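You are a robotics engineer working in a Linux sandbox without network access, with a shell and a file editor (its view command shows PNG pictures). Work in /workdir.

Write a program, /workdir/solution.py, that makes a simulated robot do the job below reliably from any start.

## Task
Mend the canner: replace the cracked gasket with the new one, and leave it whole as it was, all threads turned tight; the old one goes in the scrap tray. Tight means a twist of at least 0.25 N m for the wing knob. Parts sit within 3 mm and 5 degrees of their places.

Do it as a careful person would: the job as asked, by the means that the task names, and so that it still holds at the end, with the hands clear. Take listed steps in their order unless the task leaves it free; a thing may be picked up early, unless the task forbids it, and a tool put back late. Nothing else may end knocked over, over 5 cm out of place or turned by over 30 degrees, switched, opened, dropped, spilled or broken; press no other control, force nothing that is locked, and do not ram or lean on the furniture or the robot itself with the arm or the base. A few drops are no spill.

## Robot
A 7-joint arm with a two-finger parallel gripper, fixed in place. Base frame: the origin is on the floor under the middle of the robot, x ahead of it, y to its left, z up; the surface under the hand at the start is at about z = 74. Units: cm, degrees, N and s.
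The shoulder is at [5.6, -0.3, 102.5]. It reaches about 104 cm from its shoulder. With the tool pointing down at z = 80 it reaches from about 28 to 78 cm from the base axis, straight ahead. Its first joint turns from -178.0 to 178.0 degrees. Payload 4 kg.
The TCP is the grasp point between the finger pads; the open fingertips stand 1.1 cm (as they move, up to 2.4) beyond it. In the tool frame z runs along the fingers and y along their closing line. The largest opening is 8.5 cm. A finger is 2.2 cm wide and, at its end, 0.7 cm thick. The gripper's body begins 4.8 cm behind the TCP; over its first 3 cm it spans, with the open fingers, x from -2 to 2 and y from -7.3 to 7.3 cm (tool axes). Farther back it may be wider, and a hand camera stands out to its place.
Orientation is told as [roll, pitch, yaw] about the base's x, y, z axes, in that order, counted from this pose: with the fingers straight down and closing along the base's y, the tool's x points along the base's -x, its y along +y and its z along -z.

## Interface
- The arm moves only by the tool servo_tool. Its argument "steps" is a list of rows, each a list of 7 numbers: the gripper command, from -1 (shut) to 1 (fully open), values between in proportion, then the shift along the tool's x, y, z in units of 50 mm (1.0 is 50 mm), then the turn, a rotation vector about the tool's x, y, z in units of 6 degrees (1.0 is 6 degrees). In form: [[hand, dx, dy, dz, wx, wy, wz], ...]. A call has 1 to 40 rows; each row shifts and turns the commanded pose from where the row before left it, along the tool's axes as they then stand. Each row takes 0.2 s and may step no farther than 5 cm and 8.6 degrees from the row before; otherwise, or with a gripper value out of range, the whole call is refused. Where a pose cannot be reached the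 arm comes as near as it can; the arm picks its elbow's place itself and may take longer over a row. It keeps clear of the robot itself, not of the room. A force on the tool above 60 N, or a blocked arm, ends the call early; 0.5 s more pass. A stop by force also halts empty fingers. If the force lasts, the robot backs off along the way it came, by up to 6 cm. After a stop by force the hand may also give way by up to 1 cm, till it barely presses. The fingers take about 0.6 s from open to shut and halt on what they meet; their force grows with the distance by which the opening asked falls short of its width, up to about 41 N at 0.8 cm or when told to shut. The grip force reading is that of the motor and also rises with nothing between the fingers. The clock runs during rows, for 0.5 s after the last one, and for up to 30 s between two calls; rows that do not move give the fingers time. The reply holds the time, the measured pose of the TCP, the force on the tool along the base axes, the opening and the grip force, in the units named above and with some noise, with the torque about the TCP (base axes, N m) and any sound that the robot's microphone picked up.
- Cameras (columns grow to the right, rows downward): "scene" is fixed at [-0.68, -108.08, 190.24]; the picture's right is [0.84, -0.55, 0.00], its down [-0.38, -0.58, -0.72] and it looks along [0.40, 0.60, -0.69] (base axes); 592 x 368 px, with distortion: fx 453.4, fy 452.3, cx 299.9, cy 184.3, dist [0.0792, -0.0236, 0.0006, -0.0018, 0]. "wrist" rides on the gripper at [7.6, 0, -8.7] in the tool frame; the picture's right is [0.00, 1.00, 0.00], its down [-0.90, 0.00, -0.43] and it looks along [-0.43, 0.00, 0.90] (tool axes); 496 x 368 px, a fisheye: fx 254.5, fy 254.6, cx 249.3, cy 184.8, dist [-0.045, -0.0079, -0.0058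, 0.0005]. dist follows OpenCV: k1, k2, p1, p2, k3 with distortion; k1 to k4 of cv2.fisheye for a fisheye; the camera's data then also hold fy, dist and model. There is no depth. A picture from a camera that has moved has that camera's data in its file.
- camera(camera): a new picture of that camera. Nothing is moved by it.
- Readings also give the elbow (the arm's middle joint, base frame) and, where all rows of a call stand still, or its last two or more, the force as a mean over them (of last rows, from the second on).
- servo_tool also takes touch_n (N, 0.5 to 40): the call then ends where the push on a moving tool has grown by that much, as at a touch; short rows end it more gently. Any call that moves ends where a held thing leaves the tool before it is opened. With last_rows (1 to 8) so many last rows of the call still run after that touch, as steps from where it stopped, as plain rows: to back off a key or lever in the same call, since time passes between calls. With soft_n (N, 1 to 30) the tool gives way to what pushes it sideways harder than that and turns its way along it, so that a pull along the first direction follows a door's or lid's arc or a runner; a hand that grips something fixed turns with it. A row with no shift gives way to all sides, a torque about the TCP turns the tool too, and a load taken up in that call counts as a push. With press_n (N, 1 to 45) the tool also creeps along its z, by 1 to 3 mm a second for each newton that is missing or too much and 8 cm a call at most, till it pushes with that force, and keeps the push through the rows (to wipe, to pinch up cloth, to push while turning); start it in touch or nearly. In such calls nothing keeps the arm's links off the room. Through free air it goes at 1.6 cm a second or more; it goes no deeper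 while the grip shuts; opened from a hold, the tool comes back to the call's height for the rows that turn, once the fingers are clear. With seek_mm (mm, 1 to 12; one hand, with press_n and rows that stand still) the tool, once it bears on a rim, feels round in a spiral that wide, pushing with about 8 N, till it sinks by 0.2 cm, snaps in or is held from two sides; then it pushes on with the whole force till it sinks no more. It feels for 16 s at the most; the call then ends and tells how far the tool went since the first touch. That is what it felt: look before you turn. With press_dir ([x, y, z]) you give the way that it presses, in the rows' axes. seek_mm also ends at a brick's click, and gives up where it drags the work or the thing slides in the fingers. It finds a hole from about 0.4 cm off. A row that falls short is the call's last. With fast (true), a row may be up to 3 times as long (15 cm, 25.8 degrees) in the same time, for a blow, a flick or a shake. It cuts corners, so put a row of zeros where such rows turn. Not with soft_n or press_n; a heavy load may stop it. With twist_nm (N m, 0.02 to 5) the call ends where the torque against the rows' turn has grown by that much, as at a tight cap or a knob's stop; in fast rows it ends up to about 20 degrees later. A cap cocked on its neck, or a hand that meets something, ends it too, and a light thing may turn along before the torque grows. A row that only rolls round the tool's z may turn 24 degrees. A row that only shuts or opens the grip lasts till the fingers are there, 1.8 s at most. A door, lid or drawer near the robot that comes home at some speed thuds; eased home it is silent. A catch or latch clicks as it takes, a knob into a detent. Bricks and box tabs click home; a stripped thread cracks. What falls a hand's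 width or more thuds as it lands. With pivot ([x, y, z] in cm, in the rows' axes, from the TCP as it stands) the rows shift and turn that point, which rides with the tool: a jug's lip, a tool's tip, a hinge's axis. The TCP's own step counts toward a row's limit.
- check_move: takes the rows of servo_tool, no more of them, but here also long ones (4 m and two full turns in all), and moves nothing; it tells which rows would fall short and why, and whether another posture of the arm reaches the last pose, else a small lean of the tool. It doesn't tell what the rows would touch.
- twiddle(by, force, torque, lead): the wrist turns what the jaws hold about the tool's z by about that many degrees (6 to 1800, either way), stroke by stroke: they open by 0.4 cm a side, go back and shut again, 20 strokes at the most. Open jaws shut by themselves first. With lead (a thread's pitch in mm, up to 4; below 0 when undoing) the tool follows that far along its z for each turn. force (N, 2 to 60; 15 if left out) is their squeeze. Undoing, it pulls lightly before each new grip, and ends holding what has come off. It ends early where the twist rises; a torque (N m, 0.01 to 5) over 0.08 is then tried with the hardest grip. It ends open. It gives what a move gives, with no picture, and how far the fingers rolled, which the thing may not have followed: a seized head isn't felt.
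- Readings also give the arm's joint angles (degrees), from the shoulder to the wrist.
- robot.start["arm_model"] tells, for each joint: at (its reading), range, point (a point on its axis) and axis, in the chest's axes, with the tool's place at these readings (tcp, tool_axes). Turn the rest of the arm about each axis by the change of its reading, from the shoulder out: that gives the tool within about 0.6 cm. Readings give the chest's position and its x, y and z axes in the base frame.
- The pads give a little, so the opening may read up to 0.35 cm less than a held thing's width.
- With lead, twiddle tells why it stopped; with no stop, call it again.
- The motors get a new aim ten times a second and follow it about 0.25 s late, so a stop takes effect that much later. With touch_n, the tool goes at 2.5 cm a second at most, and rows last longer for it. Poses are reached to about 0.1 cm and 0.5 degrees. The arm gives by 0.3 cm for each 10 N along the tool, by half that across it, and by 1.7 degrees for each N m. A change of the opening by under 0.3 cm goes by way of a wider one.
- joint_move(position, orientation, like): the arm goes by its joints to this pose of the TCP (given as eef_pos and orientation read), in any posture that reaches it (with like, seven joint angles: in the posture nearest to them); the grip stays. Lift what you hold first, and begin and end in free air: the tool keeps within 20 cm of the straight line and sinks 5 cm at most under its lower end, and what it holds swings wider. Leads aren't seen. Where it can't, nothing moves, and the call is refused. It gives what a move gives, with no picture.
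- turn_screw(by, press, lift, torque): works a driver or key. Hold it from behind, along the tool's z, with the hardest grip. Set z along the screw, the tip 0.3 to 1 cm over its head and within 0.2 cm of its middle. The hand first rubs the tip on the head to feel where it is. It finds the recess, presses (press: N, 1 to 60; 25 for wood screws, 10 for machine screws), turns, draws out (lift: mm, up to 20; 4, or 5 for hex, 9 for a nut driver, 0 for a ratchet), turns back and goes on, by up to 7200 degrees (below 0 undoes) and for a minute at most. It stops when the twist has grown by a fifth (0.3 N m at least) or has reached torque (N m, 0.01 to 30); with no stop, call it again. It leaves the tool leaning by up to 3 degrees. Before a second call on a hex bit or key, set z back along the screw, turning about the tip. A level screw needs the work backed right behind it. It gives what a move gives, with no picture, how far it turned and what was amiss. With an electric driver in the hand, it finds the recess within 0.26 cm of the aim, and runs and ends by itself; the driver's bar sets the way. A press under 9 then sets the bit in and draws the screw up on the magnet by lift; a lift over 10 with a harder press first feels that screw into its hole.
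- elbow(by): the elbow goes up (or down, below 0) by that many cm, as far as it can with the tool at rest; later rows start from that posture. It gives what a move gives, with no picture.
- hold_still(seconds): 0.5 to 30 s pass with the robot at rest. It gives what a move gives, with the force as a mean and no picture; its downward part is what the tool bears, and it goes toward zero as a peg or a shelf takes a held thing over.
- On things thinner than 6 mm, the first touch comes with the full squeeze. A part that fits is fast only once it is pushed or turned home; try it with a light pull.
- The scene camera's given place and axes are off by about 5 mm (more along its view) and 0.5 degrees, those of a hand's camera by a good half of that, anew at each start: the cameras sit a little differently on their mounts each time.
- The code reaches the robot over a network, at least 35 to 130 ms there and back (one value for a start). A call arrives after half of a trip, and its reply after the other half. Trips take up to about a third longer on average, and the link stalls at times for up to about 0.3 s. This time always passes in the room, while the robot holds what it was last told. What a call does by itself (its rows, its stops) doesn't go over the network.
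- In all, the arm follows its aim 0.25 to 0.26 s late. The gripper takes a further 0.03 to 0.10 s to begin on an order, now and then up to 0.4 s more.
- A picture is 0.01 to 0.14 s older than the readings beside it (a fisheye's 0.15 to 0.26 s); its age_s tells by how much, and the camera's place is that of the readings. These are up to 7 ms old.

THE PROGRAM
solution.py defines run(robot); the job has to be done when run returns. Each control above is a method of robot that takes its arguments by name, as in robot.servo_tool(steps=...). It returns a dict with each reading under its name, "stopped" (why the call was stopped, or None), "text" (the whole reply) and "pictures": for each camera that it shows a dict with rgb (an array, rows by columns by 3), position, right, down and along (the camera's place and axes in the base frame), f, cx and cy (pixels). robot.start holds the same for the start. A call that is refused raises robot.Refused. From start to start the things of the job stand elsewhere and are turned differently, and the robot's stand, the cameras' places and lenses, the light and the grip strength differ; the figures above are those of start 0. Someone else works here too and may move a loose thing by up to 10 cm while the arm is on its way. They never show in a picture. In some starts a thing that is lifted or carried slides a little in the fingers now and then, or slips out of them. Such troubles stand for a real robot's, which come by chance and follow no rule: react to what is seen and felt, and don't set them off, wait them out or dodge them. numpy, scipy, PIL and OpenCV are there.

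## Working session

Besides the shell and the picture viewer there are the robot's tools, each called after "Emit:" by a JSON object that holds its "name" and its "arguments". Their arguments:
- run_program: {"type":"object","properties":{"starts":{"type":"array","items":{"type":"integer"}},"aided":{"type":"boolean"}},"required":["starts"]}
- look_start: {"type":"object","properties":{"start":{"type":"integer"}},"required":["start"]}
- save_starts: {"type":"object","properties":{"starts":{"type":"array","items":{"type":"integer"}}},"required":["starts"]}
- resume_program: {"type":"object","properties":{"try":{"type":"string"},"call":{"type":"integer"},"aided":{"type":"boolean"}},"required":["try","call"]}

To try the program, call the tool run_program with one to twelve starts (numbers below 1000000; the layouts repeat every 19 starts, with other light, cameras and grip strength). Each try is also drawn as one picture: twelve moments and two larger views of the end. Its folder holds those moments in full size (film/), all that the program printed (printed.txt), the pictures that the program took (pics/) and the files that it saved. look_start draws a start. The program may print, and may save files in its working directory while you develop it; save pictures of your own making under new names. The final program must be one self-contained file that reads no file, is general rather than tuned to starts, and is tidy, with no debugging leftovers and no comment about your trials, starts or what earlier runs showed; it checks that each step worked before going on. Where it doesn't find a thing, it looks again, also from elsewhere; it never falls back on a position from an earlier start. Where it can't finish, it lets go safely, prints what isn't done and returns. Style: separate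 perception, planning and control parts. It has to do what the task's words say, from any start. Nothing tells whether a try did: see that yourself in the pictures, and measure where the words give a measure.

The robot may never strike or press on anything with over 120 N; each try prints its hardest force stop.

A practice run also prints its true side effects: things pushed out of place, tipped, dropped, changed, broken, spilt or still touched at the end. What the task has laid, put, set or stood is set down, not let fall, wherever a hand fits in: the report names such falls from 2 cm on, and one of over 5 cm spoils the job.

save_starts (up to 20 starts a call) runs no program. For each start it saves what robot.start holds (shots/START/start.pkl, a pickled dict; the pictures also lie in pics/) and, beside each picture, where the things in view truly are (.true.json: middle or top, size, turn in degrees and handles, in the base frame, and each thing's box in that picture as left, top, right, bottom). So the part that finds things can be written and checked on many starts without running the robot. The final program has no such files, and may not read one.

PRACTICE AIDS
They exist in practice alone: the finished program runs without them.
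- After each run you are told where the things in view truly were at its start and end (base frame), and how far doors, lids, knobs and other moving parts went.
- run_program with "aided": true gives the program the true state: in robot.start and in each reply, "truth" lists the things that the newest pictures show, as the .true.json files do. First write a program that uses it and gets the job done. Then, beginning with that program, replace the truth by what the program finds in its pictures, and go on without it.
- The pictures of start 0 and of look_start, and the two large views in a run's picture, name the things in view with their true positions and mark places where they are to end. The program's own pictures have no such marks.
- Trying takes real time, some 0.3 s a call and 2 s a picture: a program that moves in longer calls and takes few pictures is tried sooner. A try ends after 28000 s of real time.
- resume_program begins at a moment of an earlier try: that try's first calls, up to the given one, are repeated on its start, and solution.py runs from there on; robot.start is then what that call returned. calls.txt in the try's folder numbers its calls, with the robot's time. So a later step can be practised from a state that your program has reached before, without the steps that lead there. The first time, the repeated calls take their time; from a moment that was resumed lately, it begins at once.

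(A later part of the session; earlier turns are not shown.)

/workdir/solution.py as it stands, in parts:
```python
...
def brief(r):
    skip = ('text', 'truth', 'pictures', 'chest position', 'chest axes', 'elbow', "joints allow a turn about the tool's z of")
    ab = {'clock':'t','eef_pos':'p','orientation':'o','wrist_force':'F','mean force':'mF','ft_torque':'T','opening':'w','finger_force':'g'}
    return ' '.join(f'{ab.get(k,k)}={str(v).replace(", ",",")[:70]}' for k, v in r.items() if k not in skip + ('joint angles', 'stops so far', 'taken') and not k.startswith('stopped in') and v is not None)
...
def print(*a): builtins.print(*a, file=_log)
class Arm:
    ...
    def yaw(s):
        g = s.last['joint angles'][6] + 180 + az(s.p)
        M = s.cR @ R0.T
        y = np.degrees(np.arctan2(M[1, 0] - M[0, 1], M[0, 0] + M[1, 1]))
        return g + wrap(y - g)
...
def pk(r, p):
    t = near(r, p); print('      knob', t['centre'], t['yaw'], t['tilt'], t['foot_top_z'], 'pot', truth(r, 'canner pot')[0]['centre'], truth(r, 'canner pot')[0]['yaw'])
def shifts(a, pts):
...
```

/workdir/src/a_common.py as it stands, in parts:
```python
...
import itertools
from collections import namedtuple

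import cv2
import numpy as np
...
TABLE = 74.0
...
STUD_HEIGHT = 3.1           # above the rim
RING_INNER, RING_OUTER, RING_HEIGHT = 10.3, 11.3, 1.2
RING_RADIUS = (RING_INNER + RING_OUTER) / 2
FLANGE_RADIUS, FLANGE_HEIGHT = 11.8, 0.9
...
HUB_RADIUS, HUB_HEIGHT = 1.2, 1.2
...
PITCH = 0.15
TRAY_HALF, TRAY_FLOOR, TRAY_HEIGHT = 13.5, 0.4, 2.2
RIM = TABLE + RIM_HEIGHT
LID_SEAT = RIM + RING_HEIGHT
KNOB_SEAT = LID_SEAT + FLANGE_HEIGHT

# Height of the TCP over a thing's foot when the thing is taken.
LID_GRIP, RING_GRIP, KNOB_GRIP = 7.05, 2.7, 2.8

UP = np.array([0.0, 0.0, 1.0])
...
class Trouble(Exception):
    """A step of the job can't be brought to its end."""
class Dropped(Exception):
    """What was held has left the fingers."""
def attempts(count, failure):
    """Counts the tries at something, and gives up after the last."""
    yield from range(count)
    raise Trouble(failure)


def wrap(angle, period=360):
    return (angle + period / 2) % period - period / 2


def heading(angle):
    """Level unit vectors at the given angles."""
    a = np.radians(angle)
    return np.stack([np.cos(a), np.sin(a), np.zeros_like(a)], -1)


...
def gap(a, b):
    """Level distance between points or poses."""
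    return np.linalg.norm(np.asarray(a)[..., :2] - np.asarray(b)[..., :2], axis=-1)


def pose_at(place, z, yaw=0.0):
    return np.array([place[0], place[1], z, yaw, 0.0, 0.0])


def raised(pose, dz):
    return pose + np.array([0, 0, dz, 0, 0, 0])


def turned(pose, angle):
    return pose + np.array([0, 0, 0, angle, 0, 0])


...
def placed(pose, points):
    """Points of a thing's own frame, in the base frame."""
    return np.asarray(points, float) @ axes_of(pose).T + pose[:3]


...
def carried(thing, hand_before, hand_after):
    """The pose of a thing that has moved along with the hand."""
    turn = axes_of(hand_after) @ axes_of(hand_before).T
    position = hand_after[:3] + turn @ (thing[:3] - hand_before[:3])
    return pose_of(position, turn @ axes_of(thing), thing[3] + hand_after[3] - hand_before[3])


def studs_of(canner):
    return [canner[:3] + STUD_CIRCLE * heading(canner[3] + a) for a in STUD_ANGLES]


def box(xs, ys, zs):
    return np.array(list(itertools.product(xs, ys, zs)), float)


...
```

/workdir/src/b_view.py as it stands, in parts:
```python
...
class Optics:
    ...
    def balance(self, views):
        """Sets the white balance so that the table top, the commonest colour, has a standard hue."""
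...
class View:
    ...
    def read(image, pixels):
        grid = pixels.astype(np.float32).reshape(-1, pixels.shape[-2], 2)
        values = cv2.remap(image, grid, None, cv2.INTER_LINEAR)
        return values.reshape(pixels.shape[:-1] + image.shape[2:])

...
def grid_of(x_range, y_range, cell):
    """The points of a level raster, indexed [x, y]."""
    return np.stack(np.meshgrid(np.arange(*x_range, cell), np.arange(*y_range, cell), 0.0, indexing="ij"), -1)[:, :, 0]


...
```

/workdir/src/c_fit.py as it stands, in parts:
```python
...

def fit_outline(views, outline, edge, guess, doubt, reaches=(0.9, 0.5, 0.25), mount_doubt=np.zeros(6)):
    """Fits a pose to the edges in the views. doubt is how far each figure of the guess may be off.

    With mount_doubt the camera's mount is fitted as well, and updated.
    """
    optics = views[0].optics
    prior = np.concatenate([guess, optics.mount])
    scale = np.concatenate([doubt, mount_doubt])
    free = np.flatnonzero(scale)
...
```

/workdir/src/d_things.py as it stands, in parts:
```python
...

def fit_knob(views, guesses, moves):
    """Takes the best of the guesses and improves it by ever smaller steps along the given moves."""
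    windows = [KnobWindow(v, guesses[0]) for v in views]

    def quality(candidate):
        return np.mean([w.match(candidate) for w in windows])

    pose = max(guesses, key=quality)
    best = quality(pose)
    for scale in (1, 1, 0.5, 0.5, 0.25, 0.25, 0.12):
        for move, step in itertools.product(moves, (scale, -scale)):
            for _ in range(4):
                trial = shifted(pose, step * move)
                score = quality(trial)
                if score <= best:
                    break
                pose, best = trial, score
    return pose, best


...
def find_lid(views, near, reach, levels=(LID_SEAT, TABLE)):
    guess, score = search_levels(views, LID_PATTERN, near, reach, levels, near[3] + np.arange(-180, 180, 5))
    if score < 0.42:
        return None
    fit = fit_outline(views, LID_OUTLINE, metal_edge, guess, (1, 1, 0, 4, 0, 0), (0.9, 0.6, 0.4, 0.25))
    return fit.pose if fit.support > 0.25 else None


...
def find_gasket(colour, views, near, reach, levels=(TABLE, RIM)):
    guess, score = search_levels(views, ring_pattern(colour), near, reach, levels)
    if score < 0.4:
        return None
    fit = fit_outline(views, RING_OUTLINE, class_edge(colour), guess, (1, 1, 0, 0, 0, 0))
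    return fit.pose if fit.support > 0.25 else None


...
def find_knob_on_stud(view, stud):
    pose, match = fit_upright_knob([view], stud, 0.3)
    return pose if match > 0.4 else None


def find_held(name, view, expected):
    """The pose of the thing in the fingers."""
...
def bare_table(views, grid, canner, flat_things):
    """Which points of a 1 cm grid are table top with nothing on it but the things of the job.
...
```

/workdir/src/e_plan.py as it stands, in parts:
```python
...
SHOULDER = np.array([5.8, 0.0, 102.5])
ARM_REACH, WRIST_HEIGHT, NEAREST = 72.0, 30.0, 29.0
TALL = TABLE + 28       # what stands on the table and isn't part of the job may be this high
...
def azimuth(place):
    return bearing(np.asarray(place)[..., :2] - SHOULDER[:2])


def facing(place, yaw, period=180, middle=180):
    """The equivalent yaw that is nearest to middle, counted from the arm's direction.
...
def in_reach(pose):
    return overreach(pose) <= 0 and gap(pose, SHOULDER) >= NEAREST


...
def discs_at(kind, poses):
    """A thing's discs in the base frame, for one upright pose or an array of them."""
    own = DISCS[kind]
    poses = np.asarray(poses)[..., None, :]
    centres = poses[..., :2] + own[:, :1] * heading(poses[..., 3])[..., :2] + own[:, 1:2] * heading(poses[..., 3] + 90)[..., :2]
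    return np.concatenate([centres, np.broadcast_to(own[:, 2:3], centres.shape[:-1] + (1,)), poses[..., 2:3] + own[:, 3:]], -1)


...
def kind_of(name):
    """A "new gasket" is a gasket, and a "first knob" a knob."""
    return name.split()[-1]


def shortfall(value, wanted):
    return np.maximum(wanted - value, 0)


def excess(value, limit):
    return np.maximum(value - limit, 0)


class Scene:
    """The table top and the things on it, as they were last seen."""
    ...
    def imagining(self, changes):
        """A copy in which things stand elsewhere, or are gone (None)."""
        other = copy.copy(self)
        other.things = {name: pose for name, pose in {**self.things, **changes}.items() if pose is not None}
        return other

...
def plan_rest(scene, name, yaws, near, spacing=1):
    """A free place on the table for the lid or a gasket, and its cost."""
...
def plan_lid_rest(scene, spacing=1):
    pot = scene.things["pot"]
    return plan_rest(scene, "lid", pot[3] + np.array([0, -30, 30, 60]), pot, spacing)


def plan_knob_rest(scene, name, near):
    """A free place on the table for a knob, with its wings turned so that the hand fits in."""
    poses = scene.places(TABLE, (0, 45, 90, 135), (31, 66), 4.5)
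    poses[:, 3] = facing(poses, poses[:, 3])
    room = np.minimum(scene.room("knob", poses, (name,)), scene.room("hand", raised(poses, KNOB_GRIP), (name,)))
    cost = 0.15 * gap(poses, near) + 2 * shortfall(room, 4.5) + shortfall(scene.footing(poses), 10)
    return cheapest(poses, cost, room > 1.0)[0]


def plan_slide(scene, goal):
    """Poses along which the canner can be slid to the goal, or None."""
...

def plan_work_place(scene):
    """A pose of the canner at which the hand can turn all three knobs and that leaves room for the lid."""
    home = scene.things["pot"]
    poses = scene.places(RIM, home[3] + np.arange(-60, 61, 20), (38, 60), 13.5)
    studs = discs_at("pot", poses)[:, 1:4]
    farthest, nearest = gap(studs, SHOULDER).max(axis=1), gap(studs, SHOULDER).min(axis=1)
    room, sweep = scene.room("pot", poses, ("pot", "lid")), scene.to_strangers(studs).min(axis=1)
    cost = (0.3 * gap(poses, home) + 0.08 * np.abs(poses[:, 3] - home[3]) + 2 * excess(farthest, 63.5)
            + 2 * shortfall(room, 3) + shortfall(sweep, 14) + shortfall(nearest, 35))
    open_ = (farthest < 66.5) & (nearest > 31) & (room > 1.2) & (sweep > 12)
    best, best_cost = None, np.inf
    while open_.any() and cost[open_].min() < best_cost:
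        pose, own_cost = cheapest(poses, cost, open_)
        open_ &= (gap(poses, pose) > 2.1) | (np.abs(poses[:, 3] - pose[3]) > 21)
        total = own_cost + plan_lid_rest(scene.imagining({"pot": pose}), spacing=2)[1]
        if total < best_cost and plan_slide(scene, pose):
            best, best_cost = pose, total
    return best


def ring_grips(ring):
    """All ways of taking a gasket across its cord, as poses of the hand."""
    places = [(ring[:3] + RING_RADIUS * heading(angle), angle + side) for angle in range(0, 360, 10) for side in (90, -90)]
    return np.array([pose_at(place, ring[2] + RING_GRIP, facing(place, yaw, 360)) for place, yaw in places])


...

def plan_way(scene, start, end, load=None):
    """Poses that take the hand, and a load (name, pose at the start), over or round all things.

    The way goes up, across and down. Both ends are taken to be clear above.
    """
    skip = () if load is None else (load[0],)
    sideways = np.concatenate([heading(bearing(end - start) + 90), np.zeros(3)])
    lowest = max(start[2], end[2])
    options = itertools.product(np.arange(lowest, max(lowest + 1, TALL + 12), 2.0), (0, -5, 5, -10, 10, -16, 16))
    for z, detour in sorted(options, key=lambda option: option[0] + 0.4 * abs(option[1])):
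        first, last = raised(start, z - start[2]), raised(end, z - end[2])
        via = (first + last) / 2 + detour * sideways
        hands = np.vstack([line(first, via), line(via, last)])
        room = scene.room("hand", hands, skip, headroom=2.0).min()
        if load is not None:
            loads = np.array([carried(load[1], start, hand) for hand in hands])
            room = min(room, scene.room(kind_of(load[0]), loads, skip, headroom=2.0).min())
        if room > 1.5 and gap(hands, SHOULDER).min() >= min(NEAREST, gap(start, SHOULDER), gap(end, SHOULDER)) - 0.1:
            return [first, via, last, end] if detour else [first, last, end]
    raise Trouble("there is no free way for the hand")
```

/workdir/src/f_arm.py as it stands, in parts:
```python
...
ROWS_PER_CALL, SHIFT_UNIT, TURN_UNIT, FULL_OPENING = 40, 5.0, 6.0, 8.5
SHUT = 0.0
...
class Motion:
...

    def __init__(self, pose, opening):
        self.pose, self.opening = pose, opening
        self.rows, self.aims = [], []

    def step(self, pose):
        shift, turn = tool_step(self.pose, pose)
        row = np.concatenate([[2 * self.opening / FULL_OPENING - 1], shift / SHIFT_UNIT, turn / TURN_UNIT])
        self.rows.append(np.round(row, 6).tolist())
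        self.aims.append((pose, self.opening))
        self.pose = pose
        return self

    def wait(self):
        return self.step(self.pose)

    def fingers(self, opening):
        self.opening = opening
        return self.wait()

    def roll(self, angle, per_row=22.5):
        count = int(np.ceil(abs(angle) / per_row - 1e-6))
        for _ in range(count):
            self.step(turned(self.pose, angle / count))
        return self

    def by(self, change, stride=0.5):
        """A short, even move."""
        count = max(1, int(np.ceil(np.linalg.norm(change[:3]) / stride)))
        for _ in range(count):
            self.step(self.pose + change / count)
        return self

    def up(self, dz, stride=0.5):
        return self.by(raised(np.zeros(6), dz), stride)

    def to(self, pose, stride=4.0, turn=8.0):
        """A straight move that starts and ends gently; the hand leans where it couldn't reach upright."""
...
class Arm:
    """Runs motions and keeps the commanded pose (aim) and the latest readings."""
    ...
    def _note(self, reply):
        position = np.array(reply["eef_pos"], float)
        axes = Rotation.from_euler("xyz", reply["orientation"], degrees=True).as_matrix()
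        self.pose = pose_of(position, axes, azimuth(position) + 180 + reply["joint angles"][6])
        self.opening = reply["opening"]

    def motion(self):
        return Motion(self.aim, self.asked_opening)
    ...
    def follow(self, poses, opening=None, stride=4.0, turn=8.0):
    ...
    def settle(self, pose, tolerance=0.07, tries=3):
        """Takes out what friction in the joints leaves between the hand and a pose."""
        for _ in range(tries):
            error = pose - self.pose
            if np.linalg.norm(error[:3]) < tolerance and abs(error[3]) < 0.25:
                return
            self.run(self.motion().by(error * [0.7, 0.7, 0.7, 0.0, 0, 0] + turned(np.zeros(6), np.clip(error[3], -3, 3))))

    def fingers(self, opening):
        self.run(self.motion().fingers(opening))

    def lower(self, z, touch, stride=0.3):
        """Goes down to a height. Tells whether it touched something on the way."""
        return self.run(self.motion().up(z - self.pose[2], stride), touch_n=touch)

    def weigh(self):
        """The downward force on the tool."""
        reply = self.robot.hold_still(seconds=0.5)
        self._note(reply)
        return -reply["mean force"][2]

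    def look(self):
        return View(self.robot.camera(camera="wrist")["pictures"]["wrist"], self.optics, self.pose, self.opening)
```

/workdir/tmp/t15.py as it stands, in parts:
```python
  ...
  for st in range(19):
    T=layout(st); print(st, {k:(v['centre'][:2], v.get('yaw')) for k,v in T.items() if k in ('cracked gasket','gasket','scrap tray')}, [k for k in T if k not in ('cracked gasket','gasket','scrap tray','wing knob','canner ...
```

```bash
cd /workdir; python3 - <<'EOF'
p='/workdir/src/e_plan.py'; s=open(p).read()
a=s.index('def ring_grips'); b=s.index('def plan_way')
s=s[:a]+'''def plan_gasket_rest(scene):
    """A place for the new gasket that leaves a work place for the canner, or None."""
    name = "new gasket"
    work = plan_work_place(scene.imagining({name: None}))
    if work is None:
        return None
    lid = plan_lid_rest(scene.imagining({name: None, "pot": work}))[0]
    reserved = {"work pot": work, "passing pot": (work + scene.things["pot"]) / 2, "resting lid": lid}
    return plan_rest(scene.imagining(reserved), name, (0,), scene.things[name])[0]


def ring_grips(scene, name, ring):
    """The ways of holding a gasket at a pose across its cord, as poses of the hand, and their costs."""
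    angles, sides = box(np.arange(0, 360, 10), (90, -90), (0,)).T[:2]
    places = placed(ring, RING_RADIUS * heading(angles - ring[3])) + RING_GRIP * UP
    hands = np.column_stack([places, facing(places, angles + sides, 360), 0 * angles, 0 * angles])
    under = [other for other in ("pot", "tray") if gap(scene.things[other], ring) < 6]
    room = scene.room("hand", hands, [name, *under], headroom=0)
    if "pot" in under:
        room = np.minimum(room, np.min([gap(hands, stud) for stud in studs_of(scene.things["pot"])], axis=0) - 5)
    if "tray" in under:
        room = np.minimum(room, 1.5 + np.abs(wrap(angles - scene.things["tray"][3], 90)) / 20)
    wrist, distance = np.abs(hands[:, 3] - azimuth(hands) - 180), gap(hands, SHOULDER)
    possible = np.array([in_reach(raised(hand, 3)) for hand in hands]) & (wrist < 125) & (room > 0.3)
    cost = (0.02 * wrist + 0.1 * excess(wrist, 80) + 2 * shortfall(room, 3)
            + 0.5 * shortfall(distance, 34) + 0.5 * excess(distance, 60))
    return hands, np.where(possible, cost, np.inf)


def plan_gasket_move(scene, name, goal):
    """The hand's pose for taking a gasket, and the gasket's pose when it is laid down at the goal."""
    ring = scene.things[name]
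    (takes, take_cost), (puts, put_cost) = ring_grips(scene, name, ring), ring_grips(scene, name, goal)
    turn = puts[:, 3] - takes[:, 3:4]
    same_side = np.indices(turn.shape).sum(axis=0) % 2 == 0
    cost = np.where(same_side, take_cost[:, None] + put_cost + 0.01 * np.abs(turn), np.inf)
    if np.isinf(cost.min()):
        raise Trouble(f"the hand can't get at the {name}")
    take, put = np.unravel_index(cost.argmin(), cost.shape)
    return takes[take], pose_at(goal, goal[2], ring[3] + turn[take, put])


def plan_escape(scene, name, pose):
    """The least level shift that takes a lifted thing out from under the pot's lugs and handles."""
    shifts = np.array(sorted(box(np.arange(-8, 9), np.arange(-8, 9), (0,)), key=np.linalg.norm))
    shifts = np.hstack([shifts, np.zeros_like(shifts)])
    room = np.min([scene.room(kind_of(name), raised(pose, z - pose[2]) + shifts, (name,), headroom=0.5)
                   for z in (pose[2], RIM - 1.5)], axis=0)
    return shifts[np.argmax(np.minimum(room, 1.5))]


def plan_knob_grip(scene, name, knob):
    """The hand's pose for taking a loose knob by its hub."""
    hands = np.array([pose_at(knob, knob[2] + KNOB_GRIP, facing(knob, knob[3] + half + skew, 360))
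                      for half in (0, 180) for skew in (0, -20, 20)])
    wrist = np.abs(hands[:, 3] - azimuth(knob) - 180)
    room = scene.room("hand", hands, (name,), headroom=0)
    cost = 0.01 * wrist + 0.2 * np.abs(wrap(hands[:, 3] - knob[3], 180)) + 8 * shortfall(room, 1.0)
    return hands[np.where(wrist < 140, cost, np.inf).argmin()]


def plan_handle_grip(lids):
    """The hand's poses for taking the lid's handle through a series of poses, with the wrist at ease."""
    hands = raised(np.array(lids), LID_GRIP)
    options = [turned(hands, facing(hands[0], hands[0, 3] + half, 360) - hands[0, 3]) for half in (0, 180)]
    return min(options, key=lambda poses: np.abs(poses[:, 3] - azimuth(poses) - 180).max())


def plan_viewpoint(scene, place, z):
    """A pose of the hand over a place, at least so high, from which it can look with any yaw."""
    outward = max(NEAREST + 2 - gap(place, SHOULDER), 0) - excess(gap(place, SHOULDER), 70)
    pose = pose_at(place[:3] + outward * heading(azimuth(place)), z, azimuth(place) + 180)
    while scene.room("hand", np.array([turned(pose, a) for a in (-90, 0, 90)]), headroom=2.0).min() < 1.0:
        pose = raised(pose, 1.5)
    return pose


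'''+s[b:]
open(p,'w').write(s)
p='/workdir/src/a_common.py'; s=open(p).read()
s=s.replace("KNOB_SEAT = LID_SEAT + FLANGE_HEIGHT\n","KNOB_SEAT = LID_SEAT + FLANGE_HEIGHT\nSTUD_TOP = RIM + STUD_HEIGHT\n")
s=s.replace("from collections import namedtuple\n","from collections import namedtuple\nfrom functools import partial\n")
s=s.replace("LID_GRIP, RING_GRIP, KNOB_GRIP = 7.05, 2.7, 2.8","LID_GRIP, RING_GRIP, KNOB_GRIP = 7.05, 2.7, 2.75")
open(p,'w').write(s)
EOF
cat > src/g_bench.py <<'EOF'


# =============================================================================
# Control: looking for things and handling them
# =============================================================================

# For each kind: the opening before taking it, its width between the pads, the touch that sets it down
# and the opening that lets it go.
Handling = namedtuple("Handling", "opening widths touch release")
HANDLING = dict(lid=Handling(5.0, (1.8, 2.6), 5.0, 5.0),
                gasket=Handling(3.0, (0.6, 1.4), 3.0, 2.4),
                knob=Handling(4.8, (1.9, 2.7), 2.0, 4.5))
SURVEY_HEIGHT, SURVEY_LEAN, VIEW_DISTANCE, LOWEST_VIEW = 120.0, -25.0, 15.3, 101.0
TABLE_MIDDLE = pose_at((55, 0), TABLE)


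class Bench:
    """Moves the hand among the things and keeps the scene up to date."""

    def __init__(self, robot):
        self.arm = Arm(robot)
        self.scene = None
        self.load = None        # the name of the thing in the fingers
        self._hold = None       # its pose and the hand's at one moment

    # --- looking ---

    def sweep(self, variant=0):
        """Pictures of the whole table from high up; each variant takes them from other places."""
        x, shift = ((46, 0), (42, 8), (50, -7))[variant % 3]
        ys = sorted((-32 + shift, -11 + shift, 10 + shift, 31 + shift), reverse=self.arm.pose[1] > 0)
        self.arm.follow([raised(self.arm.aim, max(TALL + 6 - self.arm.aim[2], 0))])
        views = []
        for y in ys:
            self.arm.follow([np.array([x, y, SURVEY_HEIGHT, 180, 0, SURVEY_LEAN])], FULL_OPENING)
            views.append(self.arm.look())
        return views

    def finder(self, name):
        if kind_of(name) == "gasket":
            return partial(find_gasket, COLOURS[name])
        if kind_of(name) == "knob":
            others = [discs_at(kind_of(other), pose) for other, pose in self.scene.things.items()
                      if other != name and kind_of(other) in ("knob", "lid", "pot")]
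            return partial(find_loose_knob, taken=np.vstack(others))
        return dict(lid=find_lid, pot=find_open_pot, tray=find_tray)[name]

    def survey(self):
        """Finds the closed canner and the loose things, and maps the free room on the table."""
        known = dict.fromkeys(("lid", "new gasket", "tray")) if self.scene is None else self.scene.things
        for attempt in attempts(3, "the things of the job can't all be found"):
            views = self.sweep(attempt)
            if self.scene is None:
                self.arm.optics.balance(views)
            things = {}
            for name in [name for name in known if name != "pot"]:
                find = self.finder(name)
                for near, reach in ((known[name], 2), (known[name], 14), (TABLE_MIDDLE, 75)):
                    if near is not None and things.get(name) is None:
                        things[name] = find(views, near, reach)
            if all(pose is not None for pose in things.values()):
                break
        things["pot"] = raised(things["lid"], -RING_HEIGHT)
        flat = [discs_at(kind_of(name), pose)[:, :3] for name, pose in things.items() if name not in ("pot", "lid")]
        grid = grid_of((10, 110), (-85, 85), 1.0)
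        self.scene = Scene(grid, bare_table(views, grid, things["pot"], np.vstack(flat)), things)

    def views_over(self, place, z, turns=(0,)):
        pose = plan_viewpoint(self.scene, place, z)
        views = []
        for turn in sorted(turns, key=lambda angle: abs(pose[3] + angle - self.arm.aim[3])):
            self.go(turned(pose, turn), FULL_OPENING if self.load is None else None)
            views.append(self.arm.look())
        return views

    def locate(self, name, turns=(0,)):
        """Looks at a thing from above, where it was last seen, and failing that from elsewhere."""
        things, find = self.scene.things, self.finder(name)
        for attempt in attempts(5, f"the {name} can't be found"):
            near = things[name]
            self.views = self.views_over(near, max(near[2] + VIEW_DISTANCE, LOWEST_VIEW), np.add(turns, 25 * (attempt % 2)))
            for reach in (2, 14):
                pose = find(self.views, near, reach)
                if pose is not None:
                    break
            seen_well = pose is not None and gap(pose, near) < 5
            if pose is None:
                pose = find(self.sweep(attempt), pose_at(TABLE_MIDDLE, TABLE, near[3]), 75)
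            if pose is not None:
                things[name] = pose
            if seen_well:
                return pose

    def locate_canner(self):
        """The pose of the pot, from its lid."""
        lid = self.locate("lid", (-90, 90))
        if abs(lid[2] - LID_SEAT) > 1:
            raise Trouble("the lid isn't on the pot")
        self.scene.things["pot"] = raised(lid, -RING_HEIGHT)
        return self.scene.things["pot"]

    # --- handling ---

    @property
    def load_pose(self):
        return carried(*self._hold, self.arm.pose)

    def hand_for(self, pose):
        """The hand's pose that puts the load at a pose."""
        thing, hand = self._hold
        return carried(hand, thing, pose)

    def go(self, pose, opening=None):
        if self.load is None:
            self.arm.follow(plan_way(self.scene, self.arm.aim, pose), opening)
        else:
            self.arm.follow(plan_way(self.scene, self.arm.aim, pose, (self.load, self.load_pose)), stride=3.0, turn=6.0)

    def close_in(self, hand, opening, hover=4.5):
        """Brings the open fingers down to a grip. Tells whether they got there untouched."""
        above = raised(hand, hover)
        self.go(above, opening)
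        if self.arm.run(self.arm.motion().to(hand, stride=0.6), touch_n=6):
            self.arm.follow([above])
            return False
        self.arm.settle(hand, tries=2)
        return True

    def take(self, name, hand):
        """Grips a thing. Tells whether the fingers have it."""
        handling = HANDLING[kind_of(name)]
        if not self.close_in(hand, handling.opening):
            return False
        self.arm.fingers(SHUT)
        if not handling.widths[0] < self.arm.opening < handling.widths[1]:
            self.let_go(max(handling.opening, min(self.arm.opening + 1.5, FULL_OPENING)))
            return False
        self.hold(name, self.scene.things[name])
        return True

    def hold(self, name, pose):
        self.load, self._hold = name, (pose, self.arm.pose)

    def lift(self, height):
        self.arm.run(self.arm.motion().up(0.6, 0.3).up(height - 0.6, 1.0).wait())
        self.check_grip()

    def check_grip(self):
        if self.arm.opening < 0.4:
            raise Dropped()

    def look_at_load(self):
        """Measures how the load lies in the fingers. Returns how far it has slid."""
        self.check_grip()
        expected = self.load_pose
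        pose = find_held(self.load, self.arm.look(), expected)
        if pose is None:
            return np.inf
        self.hold(self.load, pose)
        return np.linalg.norm((pose - expected)[:3])

    def bring(self, pose):
        """Carries the load to a pose in the air, allowing for how it lies in the fingers."""
        self.go(self.hand_for(raised(pose, 1.0)))
        self.look_at_load()
        self.arm.follow([self.hand_for(pose)], stride=1.0)
        self.arm.settle(self.hand_for(pose))

    def set_down(self, z):
        """Lowers the load till it bears. Returns how far above the height z it then stands."""
        touch = HANDLING[kind_of(self.load)].touch
        self.arm.lower(self.arm.pose[2] + z - 0.7 - self.load_pose[2], touch, stride=0.2)
        self.check_grip()
        return self.load_pose[2] - z

    def put(self, pose):
        """Sets the load down at a pose and lets it go."""
        self.bring(raised(pose, 1.0))
        self.set_down(pose[2])
        name, rest = self.load, self.load_pose
        self.let_go(HANDLING[kind_of(name)].release)
        self.scene.things[name] = pose_at(rest, pose[2], rest[3])

    def let_go(self, opening):
        self.load = None
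        self.arm.run(self.arm.motion().fingers(opening).up(4.5, 1.2).wait())

    def lose_load(self):
        """After a slip the thing is to be sought below the hand."""
        if self.load is not None:
            self.scene.things[self.load] = pose_at(self.load_pose, TABLE, self.load_pose[3])
        self.let_go(HANDLING["knob"].release)
EOF
cat > src/h_knobs.py <<'EOF'


# =============================================================================
# Control: the wing knobs
# =============================================================================

STROKE_OPENING = 6.4        # the fingers pass round the wings
STROKE_FROM, STROKE_TO = 90, 270    # the hand's yaw, counted from the arm's direction
SNUG, TIGHT = 0.15, 0.40    # N m
THREAD_TURNS = (STUD_TOP - 0.1 - KNOB_SEAT) / PITCH


class Stud:
    """Runs a wing knob up and down one stud, half a turn at a stroke."""

    def __init__(self, bench, place):
        self.bench, self.arm = bench, bench.arm
        self.place = pose_at(place, KNOB_SEAT)
        self.low, self.high = azimuth(place) + STROKE_FROM, azimuth(place) + STROKE_TO

    def _reach_round_knob(self, middle):
        """Finds the seated knob and puts the open fingers beside its hub, at a yaw near middle."""
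        hand = pose_at(self.place, KNOB_SEAT + KNOB_GRIP, facing(self.place, self.bench.scene.things["pot"][3], middle=middle))
        for attempt in attempts(4, "the hand can't get at a knob"):
            self.bench.go(turned(raised(hand, 4.5), 30 * (attempt % 2)), STROKE_OPENING)
            knob = find_knob_on_stud(self.arm.look(), self.place)
            if knob is not None:
                hand = pose_at(knob, hand[2], facing(knob, knob[3], middle=middle))
                if self.bench.close_in(hand, STROKE_OPENING):
                    return

    def _is_on_thread(self):
        """Pulls lightly at the knob in the fingers."""
        for _ in range(6):
            self.arm.run(self.arm.motion().up(0.15).wait().wait())
            if self.arm.pull > 2.0:
                return True
        return False

    def _regrip(self, axis, z, yaw):
        """Opens the fingers and swings them round the wings to the start of a stroke."""
        motion = self.arm.motion().fingers(STROKE_OPENING)
        self.arm.run(motion.by(pose_at(axis, z, motion.pose[3]) - motion.pose).roll(yaw - motion.pose[3]))

    def unscrew(self):
        """Ends with the knob in the fingers, off the thread. Returns its pose."""
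        self._reach_round_knob(middle=STROKE_FROM + 45)
        axis, turns = self.arm.aim, 0.0
        for stroke in attempts(24, "a knob won't come off its stud"):
            angle = self.high - self.arm.aim[3]
            self.arm.run(self.arm.motion().fingers(SHUT).roll(angle, 22.5 if stroke else 9.0))
            if self.arm.opening < 0.4:
                raise Trouble("the fingers have missed a knob")
            turns += angle / 360
            if turns > THREAD_TURNS - 2.5 and not self._is_on_thread():
                return raised(self.arm.pose, -KNOB_GRIP)
            self._regrip(axis, axis[2] + PITCH * min(turns, THREAD_TURNS), self.low)

    def start_thread(self, feel):
        """Sets the knob in the fingers on the stud and turns it. Tells whether the thread has taken."""
        bench, arm = self.bench, self.arm
        angle = 280 if feel else 200
        skew = bench.load_pose[3] - arm.pose[3]
        bench.bring(pose_at(self.place, STUD_TOP + 0.5, (self.low + self.high + angle) / 2 + skew))
        bench.set_down(STUD_TOP)
        if feel:
            arm.run(arm.motion().wait().wait(), press_n=8, seek_mm=6)
        knob, hand = bench.load_pose, arm.aim
        motion = arm.motion()
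        for part in np.linspace(0, angle, angle // 8 + 1)[1:]:
            motion.step(carried(hand, pose_at(knob, 0), pose_at(knob, 0, -part)))
        arm.run(motion, press_n=4)
        if not self._is_on_thread():
            bench.lift(1.5)
            return False
        self.place, bench.load = pose_at(bench.load_pose, KNOB_SEAT), None
        return True

    def run_down(self):
        """Turns the started knob till it is snug."""
        turns = 0.5
        for _ in attempts(24, "a knob won't come down to its seat"):
            start = self.high + 20 - (self.high + 20 - self.arm.pose[3]) % 180
            self._regrip(self.place, KNOB_SEAT + KNOB_GRIP + PITCH * max(THREAD_TURNS - turns, 0), start)
            resisted = self.arm.run(self.arm.motion().fingers(SHUT).roll(self.low - start), twist_nm=SNUG)
            turns += (start - self.arm.pose[3]) / 360
            if resisted and turns > THREAD_TURNS - 1.5:
                return self.bench.let_go(STROKE_OPENING)

    def tighten(self):
        for _ in attempts(6, "a knob doesn't get tight"):
            self._reach_round_knob(middle=STROKE_TO - 60)
            self.arm.fingers(SHUT)
            gripped = self.arm.opening > HUB_RADIUS
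            tight = gripped and self.arm.run(self.arm.motion().roll(-80, 4.0), twist_nm=TIGHT)
            self.bench.let_go(STROKE_OPENING)
            if tight:
                return
EOF
cat > src/i_job.py <<'EOF'


# =============================================================================
# The job
# =============================================================================

KNOBS = ("first knob", "second knob", "third knob")


class Job:
    def __init__(self, robot):
        self.bench = Bench(robot)
        self.arm = self.bench.arm
        self.home = self.home_views = None
        self.steps = [("draw the canner within reach", self.draw_canner_near),
                      ("take the knobs off", self.take_knobs_off),
                      ("set the lid aside", self.set_lid_aside),
                      ("put the old gasket in the scrap tray", self.scrap_old_gasket),
                      ("lay the new gasket on the pot", self.fit_new_gasket),
                      ("put the lid back on", self.fit_lid),
                      ("screw the knobs back on", self.fit_knobs),
                      ("tighten the knobs", self.tighten_knobs),
                      ("slide the canner back to its place", self.return_canner)]

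    @property
    def scene(self):
        return self.bench.scene

    @property
    def things(self):
        return self.bench.scene.things

    @contextmanager
    def minding_slips(self):
        """A slip ends the try at hand; the next one starts by looking for the thing."""
        try:
            yield
        except Dropped:
            self.bench.lose_load()

    # --- the canner ---

    def slide_canner(self, goal, tolerance):
        """Slides the closed canner by its handle. Tells whether it stands within tolerance of the goal."""
        for attempt in range(4):
            pot = self.things["pot"]
            goal = turned(goal, 360 * np.round((pot[3] - goal[3]) / 360))
            if gap(pot, goal) < tolerance and abs(pot[3] - goal[3]) < 6 * tolerance:
                return True
            way = plan_slide(self.scene, goal)
            if way is None:
                return False
            hands = plan_handle_grip([raised(pose, RING_HEIGHT) for pose in [pot] + way])
            with self.minding_slips():
                if self.bench.take("lid", hands[0]):
                    self.bench.load = None
                    self.drag(hands)
            self.things["lid"] = pose_at(self.arm.pose, LID_SEAT, pot[3] + self.arm.pose[3] - hands[0, 3])
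            self.things["pot"] = raised(self.things["lid"], -RING_HEIGHT)
            self.bench.locate_canner()
        return False

    def drag(self, hands):
        motion = self.arm.motion().up(0.4).wait()
        self.arm.run(motion)
        motion = self.arm.motion()
        for hand in hands[1:]:
            motion.to(raised(hand, 0.4), stride=1.0, turn=2.0)
        if not self.arm.run(motion, touch_n=25):
            self.arm.settle(pose_at(hands[-1], self.arm.pose[2], hands[-1, 3]), tolerance=0.1, tries=2)
        self.arm.run(self.arm.motion().up(-0.4))
        self.bench.let_go(HANDLING["lid"].release)

    def draw_canner_near(self):
        self.bench.survey()
        self.home, self.home_views = self.bench.locate_canner(), self.bench.views
        for _ in attempts(3, "the canner can't be brought within reach"):
            work = plan_work_place(self.scene)
            if work is None:
                self.clear_gasket_away()
            elif self.slide_canner(work, tolerance=0.9):
                break
            self.bench.survey()
        lid = self.things["lid"]
        views = self.bench.views + self.bench.views_over(lid, lid[2] + 12, (30,)) + self.bench.views_over(lid, lid[2] + 21, (-30,))
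        calibrate_camera(views, lid)

    def return_canner(self):
        seen = find_lid(self.home_views, raised(self.home, RING_HEIGHT), 2, (LID_SEAT,))
        home = self.home if seen is None else raised(seen, -RING_HEIGHT)
        self.bench.survey()
        self.bench.locate_canner()
        if not self.slide_canner(home, tolerance=0.25) and gap(self.things["pot"], home) > 2:
            raise Trouble("the canner can't be slid back")

    # --- the knobs ---

    def stud(self, index):
        return Stud(self.bench, studs_of(self.bench.locate_canner())[index])

    def take_knobs_off(self):
        self.bench.survey()
        for index, name in enumerate(KNOBS):
            stud = self.stud(index)
            lid_rest = plan_lid_rest(self.scene)[0]
            rest = plan_knob_rest(self.scene.imagining({"resting lid": lid_rest}), name, stud.place)
            if rest is None:
                raise Trouble("there is no room for a knob")
            self.bench.hold(name, stud.unscrew())
            with self.minding_slips():
                self.bench.lift(2.0)
                self.bench.put(rest)
            self.bench.locate(name)

    def fetch_knob(self, name):
        """Tells whether the knob is in the fingers, lifted."""
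        hand = plan_knob_grip(self.scene, name, self.bench.locate(name))
        self.bench.go(raised(hand, 4.5), HANDLING["knob"].opening)
        knob = self.bench.finder(name)([self.arm.look()], self.things[name], 1.5)
        if knob is None:
            return False
        self.things[name] = knob
        if not self.bench.take(name, plan_knob_grip(self.scene, name, knob)):
            return False
        self.bench.lift(3.5)
        return True

    def fit_knobs(self):
        for index, name in enumerate(KNOBS):
            stud, misses = self.stud(index), 0
            for _ in attempts(7, f"the {name} won't go on its stud"):
                with self.minding_slips():
                    if self.bench.load or self.fetch_knob(name):
                        if stud.start_thread(feel=misses > 0):
                            break
                        misses += 1
            del self.things[name]
            stud.run_down()

    def tighten_knobs(self):
        for place in studs_of(self.bench.locate_canner()):
            Stud(self.bench, place).tighten()

    # --- the lid ---

    def set_lid_aside(self):
        self.bench.survey()
        self.bench.locate_canner()
        for _ in attempts(4, "the lid can't be set aside"):
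            lid = self.things["lid"]
            if lid[2] < RIM:
                break
            rest = plan_lid_rest(self.scene)[0]
            if rest is None:
                raise Trouble("there is no room for the lid")
            with self.minding_slips():
                if self.bench.take("lid", plan_handle_grip([lid, turned(rest, 360 * np.round((lid[3] - rest[3]) / 360))])[0]):
                    self.bench.lift(3.0)
                    self.bench.put(turned(rest, 360 * np.round((lid[3] - rest[3]) / 360)))
            self.bench.locate("lid")
        self.things["old gasket"] = self.bench.locate("pot", (-90, 90))

    def fit_lid(self):
        for attempt in attempts(5, "the lid won't go over the studs"):
            pot = self.bench.locate("pot", (-90, 90))
            lid = self.bench.locate("lid")
            seat = pose_at(pot, LID_SEAT, lid[3] + wrap(pot[3] - lid[3]))
            with self.minding_slips():
                if self.bench.take("lid", plan_handle_grip([lid, seat])[0]):
                    self.bench.lift(2.0)
                    if self.lower_lid(seat):
                        self.bench.let_go(HANDLING["lid"].release)
                        self.things["lid"] = seat
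                        return
                    self.bench.put(lid)

    def lower_lid(self, seat):
        """Tells whether the lid has gone over the studs and down on the gasket."""
        for feel in (False, True, True):
            self.bench.bring(raised(seat, STUD_TOP + 0.5 - LID_SEAT))
            height = self.bench.set_down(LID_SEAT)
            if height > 0.5 and feel:
                self.arm.run(self.arm.motion().wait().wait(), press_n=8, seek_mm=4)
                height = self.bench.load_pose[2] - LID_SEAT
            if height < 0.5:
                return True
            self.bench.lift(STUD_TOP + 1.5 - self.bench.load_pose[2] + 0.6)
        return False

    # --- the gaskets ---

    def move_gasket(self, name, goal):
        hand, laid = plan_gasket_move(self.scene, name, goal)
        on_table = self.things[name][2] < RIM - 5
        with self.minding_slips():
            if self.bench.take(name, hand):
                self.bench.lift(3.6 if on_table else 1.5)
                if on_table:
                    self.arm.run(self.arm.motion().by(plan_escape(self.scene, name, self.bench.load_pose), stride=1.5))
                self.bench.put(laid)

    def clear_gasket_away(self):
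        self.bench.locate("new gasket")
        rest = plan_gasket_rest(self.scene)
        if rest is None:
            raise Trouble("there is no room to work on the canner")
        self.move_gasket("new gasket", rest)

    def scrap_old_gasket(self):
        for _ in attempts(5, "the old gasket can't be laid in the tray"):
            tray = self.bench.locate("tray")
            gasket = self.bench.locate("old gasket")
            if gasket[2] < RIM - 5 and gap(gasket, tray) < TRAY_HALF - RING_OUTER:
                break
            self.move_gasket("old gasket", raised(tray, TRAY_FLOOR))
        del self.things["old gasket"]

    def fit_new_gasket(self):
        name = "new gasket"
        for attempt in attempts(6, "the new gasket won't lie true on the pot"):
            pot = self.bench.locate("pot", (-90, 90))
            gasket = find_gasket(COLOURS[name], self.bench.views, pot, 5, (RIM,))
            if gasket is not None and gap(gasket, pot) < 0.14 + 0.025 * attempt:
                break
            self.things[name] = self.bench.locate(name) if gasket is None else gasket
            self.move_gasket(name, pot)
        del self.things[name]

    # --- the whole ---

    def perform(self):
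        while self.steps:
            self.steps[0][1]()
            self.steps.pop(0)

    def withdraw(self):
        """Sets down what is held and takes the hand clear."""
        if self.bench.load is not None:
            self.arm.lower(TABLE + 2.5, touch=4, stride=0.5)
        self.bench.let_go(min(self.arm.opening + 2.5, FULL_OPENING))
        self.arm.follow([raised(self.arm.aim, max(TALL + 10 - self.arm.aim[2], 0))])


def run(robot):
    job = Job(robot)
    try:
        job.perform()
        print("The gasket is replaced, the knobs are tight and the canner is back in its place.")
    except (Trouble, Dropped, robot.Refused) as trouble:
        print(f"Stopped: {trouble}. Not done: {'; '.join(name for name, _ in job.steps)}.")
    try:
        job.withdraw()
    except (Trouble, Dropped, robot.Refused) as trouble:
        print(f"The hand couldn't withdraw: {trouble}.")
EOF
python3 - <<'EOF'
p='/workdir/src/a_common.py'; s=open(p).read()
s=s.replace("from functools import partial\n","from contextlib import contextmanager\nfrom functools import partial\n")
open(p,'w').write(s)
p='/workdir/src/f_arm.py'; s=open(p).read()
s=s.replace('''        self.opening = reply["opening"]
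''','''        self.opening = reply["opening"]
        self.pull = -(reply.get("mean force") or reply["wrist_force"])[2]
''')
a=s.index('    def weigh'); b=s.index('    def look')
s=s[:a]+s[b:]
open(p,'w').write(s)
p='/workdir/src/g_bench.py'; s=open(p).read()
s=s.replace("        self.scene = None\n","        self.scene = None\n        self.views = []         # the pictures in which a thing was last located\n")
open(p,'w').write(s)
EOF
cat > tmp/trace.py <<'EOF'


# ---------------- development tracing (not part of the final program) ----------------
import builtins, os, pickle, time, traceback
np.set_printoptions(precision=2, suppress=True, linewidth=250)
_log = open('log.txt', 'w', buffering=1)
_S = dict(n=0, truth=[], last=None, depth=0, pics=0, job=None)
def log(*a): builtins.print(*a, file=_log)
def _fmt(x):
    if isinstance(x, np.ndarray): return np.array2string(x, separator=',').replace(' ', '') if x.size <= 18 else f'array{x.shape}'
    if isinstance(x, (float, np.floating)): return f'{x:.2f}'
    if isinstance(x, View): return f'v{x.number}'
    if isinstance(x, Fit): return f'Fit({_fmt(x.pose)} sup={x.support:.2f})'
    if isinstance(x, (Outline, Patch)): return type(x).__name__
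    if isinstance(x, (list, tuple)): return '[' + ' '.join(_fmt(y) for y in x[:6]) + ']'
    if isinstance(x, (str, int, bool, np.bool_, type(None))): return str(x)
    return '.'
def _brief(r):
    ab = {'clock': 't', 'eef_pos': 'p', 'orientation': 'o', 'wrist_force': 'F', 'mean force': 'mF', 'ft_torque': 'T', 'opening': 'w', 'finger_force': 'g'}
    s = ' '.join(f'{ab[k]}={str(r[k]).replace(" ", "")}' for k in ab if r.get(k) is not None)
    for k in r:
        if 'sound' in k or 'heard' in k or 'since' in k: s += f' {k}={r[k]}'
    return s + (f' STOP<{r["stopped"][:75]}>' if r.get('stopped') else '')
def _truth(r):
    out = []
    for t in r.get('truth') or []:
        if 'centre' in t:
            c = np.array(t['centre'], float)
            if t['name'] in ('canner lid', 'canner pot'): c = c - 1.5 * heading(t['yaw'] + 90.0)
            out.append(f"{t['name'].split()[-1][:4] if t['name'] != 'cracked gasket' else 'old'}({c[0]:.1f},{c[1]:.1f},{t['foot_top_z'][0]},{t['yaw']:.0f}{',T' + str(t['tilt']) if t.get('tilt') else ''})")
    return ' '.join(out)
class _Robot:
    def __init__(s, robot):
        s._r, s.Refused = robot, robot.Refused
        s.start = robot.start if 'eef_pos' in robot.start else robot.hold_still(seconds=0.5)
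        _S['last'] = s.start; _S['keys'] = set(s.start); _S['tr'] = ''
    def __getattr__(s, name):
        def call(**kw):
            r = getattr(s._r, name)(**kw)
            _S['n'] += 1
            if name == 'camera':
                _S['pics'] += 1
                pic = dict(r['pictures'][kw['camera']]); pic.pop('rgb')
                _S['pic'] = dict(r, state={k: v for k, v in _S['last'].items() if k != 'truth'})
            else: _S['last'] = r
            new = set(r) - _S['keys']; _S['keys'] |= new
            log(f"{'  ' * _S['depth']}#{_S['n']}", f"v{_S['pics']}" if name == 'camera' else f"{name[:2]}{len(kw.get('steps', []))}",
                *[f'{k}={v}' for k, v in kw.items() if k not in ('steps', 'camera')], _brief(r) if name != 'camera' else '', ('NEW ' + str(new)) if new else '')
            t = _truth(r)
            if t and (name == 'camera' or r.get('stopped')): log(f"{'  ' * _S['depth']}   TRUE", t)
            return r
        return call
def _traced(f, label, quiet=False):
    def g(*a, **k):
        if not quiet: log(f"{'  ' * _S['depth']}> {label}", *[_fmt(x) for x in a if _fmt(x) != '.'], *[f'{n}={_fmt(x)}' for n, x in k.items()])
        _S['depth'] += not quiet; t0 = time.process_time()
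        try: r = f(*a, **k)
        except BaseException as e:
            _S['depth'] -= not quiet; log(f"{'  ' * _S['depth']}! {label}: {type(e).__name__} {e}"); raise
        _S['depth'] -= not quiet
        if quiet: log(f"{'  ' * _S['depth']}= {label}", *[_fmt(x) for x in a if _fmt(x) != '.' and 'Patch' not in _fmt(x)][:5], '->', _fmt(r), f'({time.process_time() - t0:.1f}s)' if time.process_time() - t0 > 0.5 else '')
        elif r is not None: log(f"{'  ' * _S['depth']}< {label}", _fmt(r))
        return r
    return g
for _n in ('search', 'fit_outline', 'fit_knob', 'plan_work_place', 'plan_knob_rest', 'plan_gasket_move', 'plan_gasket_rest', 'plan_escape', 'plan_knob_grip'):
    globals()[_n] = _traced(globals()[_n], _n, True)
for _c, _skip in ((Job, ('perform', 'minding_slips')), (Stud, ('_regrip',)), (Bench, ('go', 'finder', 'hand_for', 'hold', 'check_grip', 'views_over', 'sweep'))):
    for _n, _f in list(vars(_c).items()):
        if callable(_f) and _n not in _skip and _n != '__init__': setattr(_c, _n, _traced(_f, _n))
_look = Arm.look
def _look_saving(self):
    v = _look(self); v.number = _S['pics']
    pickle.dump(dict(_S['pic'], mount=self.optics.mount, gains=self.optics.gains), open(f"v{v.number}.pkl", 'wb'))
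    return v
Arm.look = _look_saving
_calibrate = calibrate_camera
def calibrate_camera(views, lid):
    r = _calibrate(views, lid); log('MOUNT', views[0].optics.mount, 'gains', views[0].optics.gains); return r
def _perform(self):
    _S['job'] = self
    while self.steps:
        log(f"STEP {self.steps[0][0]} at call {_S['n']} t={_S['last']['clock']}")
        if self.scene is not None:
            for v in self.home_views + self.bench.views: v._maps = {}
            pickle.dump(dict(left=len(self.steps), things=self.things, maps=(self.scene.grid, self.scene._footing, self.scene._strangers), optics=vars(self.arm.optics), aim=self.arm.aim,
                             home=self.home, home_views=[v.number for v in self.home_views]), open(f"state{_S['n']}.pkl", 'wb'))
        self.steps[0][1]()
        self.steps.pop(0)
Job.perform = _perform
_run = run
def run(robot):
    try: _run(_Robot(robot))
    except BaseException:
        log(traceback.format_exc()); raise
    log('END', 'left', [n for n, _ in _S['job'].steps], 't', _S['last']['clock'], 'calls', _S['n'], 'pics', _S['pics'])
EOF
cat > build.sh <<'EOF'
#!/bin/bash
# build.sh [dev [extra file]]
cd /workdir
cat src/[a-z]_*.py > solution.py
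if [ "$1" = dev ]; then cat tmp/trace.py >> solution.py; [ -n "$2" ] && cat "$2" >> solution.py; fi
python3 -c "import ast,sys; ast.parse(open('solution.py').read())" && wc -l solution.py
EOF
chmod +x build.sh; ./build.sh; python3 -m pyflakes solution.py 2>&1 | head; ./build.sh dev
```

```text
1605 solution.py
python3.13: No module named pyflakes
1700 solution.py
```

```bash
cd /workdir; wc -l src/*; grep -c "" solution.py; grep -n "^def \|^class " solution.py | awk -F'[ (:]' '{print $3}' | sort | uniq -d; cat > tmp/names.py <<'EOF'
import ast, builtins, sys, symtable
src=open('/workdir/solution.py').read(); top=symtable.symtable(src,'s','exec')
defined={s.get_name() for s in top.get_symbols() if s.is_assigned() or s.is_imported() or s.is_namespace()}|set(dir(builtins))
used=set()
def walk(t):
    for s in t.get_symbols():
        if s.is_referenced() and (s.is_global() or t is top):
            used.add(s.get_name())
            if s.get_name() not in defined: print('undefined', s.get_name(), 'in', t.get_name())
    for c in t.get_children(): walk(c)
walk(top)
print('unused', sorted(defined-set(dir(builtins))-used))
tree=ast.parse(src); attrs={n.attr for n in ast.walk(tree) if isinstance(n,ast.Attribute)}
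print('unused methods',[f.name for c in tree.body if isinstance(c,ast.ClassDef) for f in c.body if isinstance(f,ast.FunctionDef) and f.name not in attrs and not f.name.startswith('__')])
print('long lines',[i+1 for i,l in enumerate(src.split('\n')) if len(l)>120])
EOF
./build.sh; python3 tmp/names.py; ./build.sh dev
```

```text
  147 src/a_common.py
  125 src/b_view.py
  123 src/c_fit.py
  237 src/d_things.py
  295 src/e_plan.py
  133 src/f_arm.py
  193 src/g_bench.py
   98 src/h_knobs.py
  254 src/i_job.py
 1605 total
1700
calibrate_camera
run
1605 solution.py
unused ['HANDLE_WIDTH', '_', 'run']
unused methods []
long lines [583, 693, 694, 1050, 1142, 1276, 1436, 1508]
1700 solution.py
```

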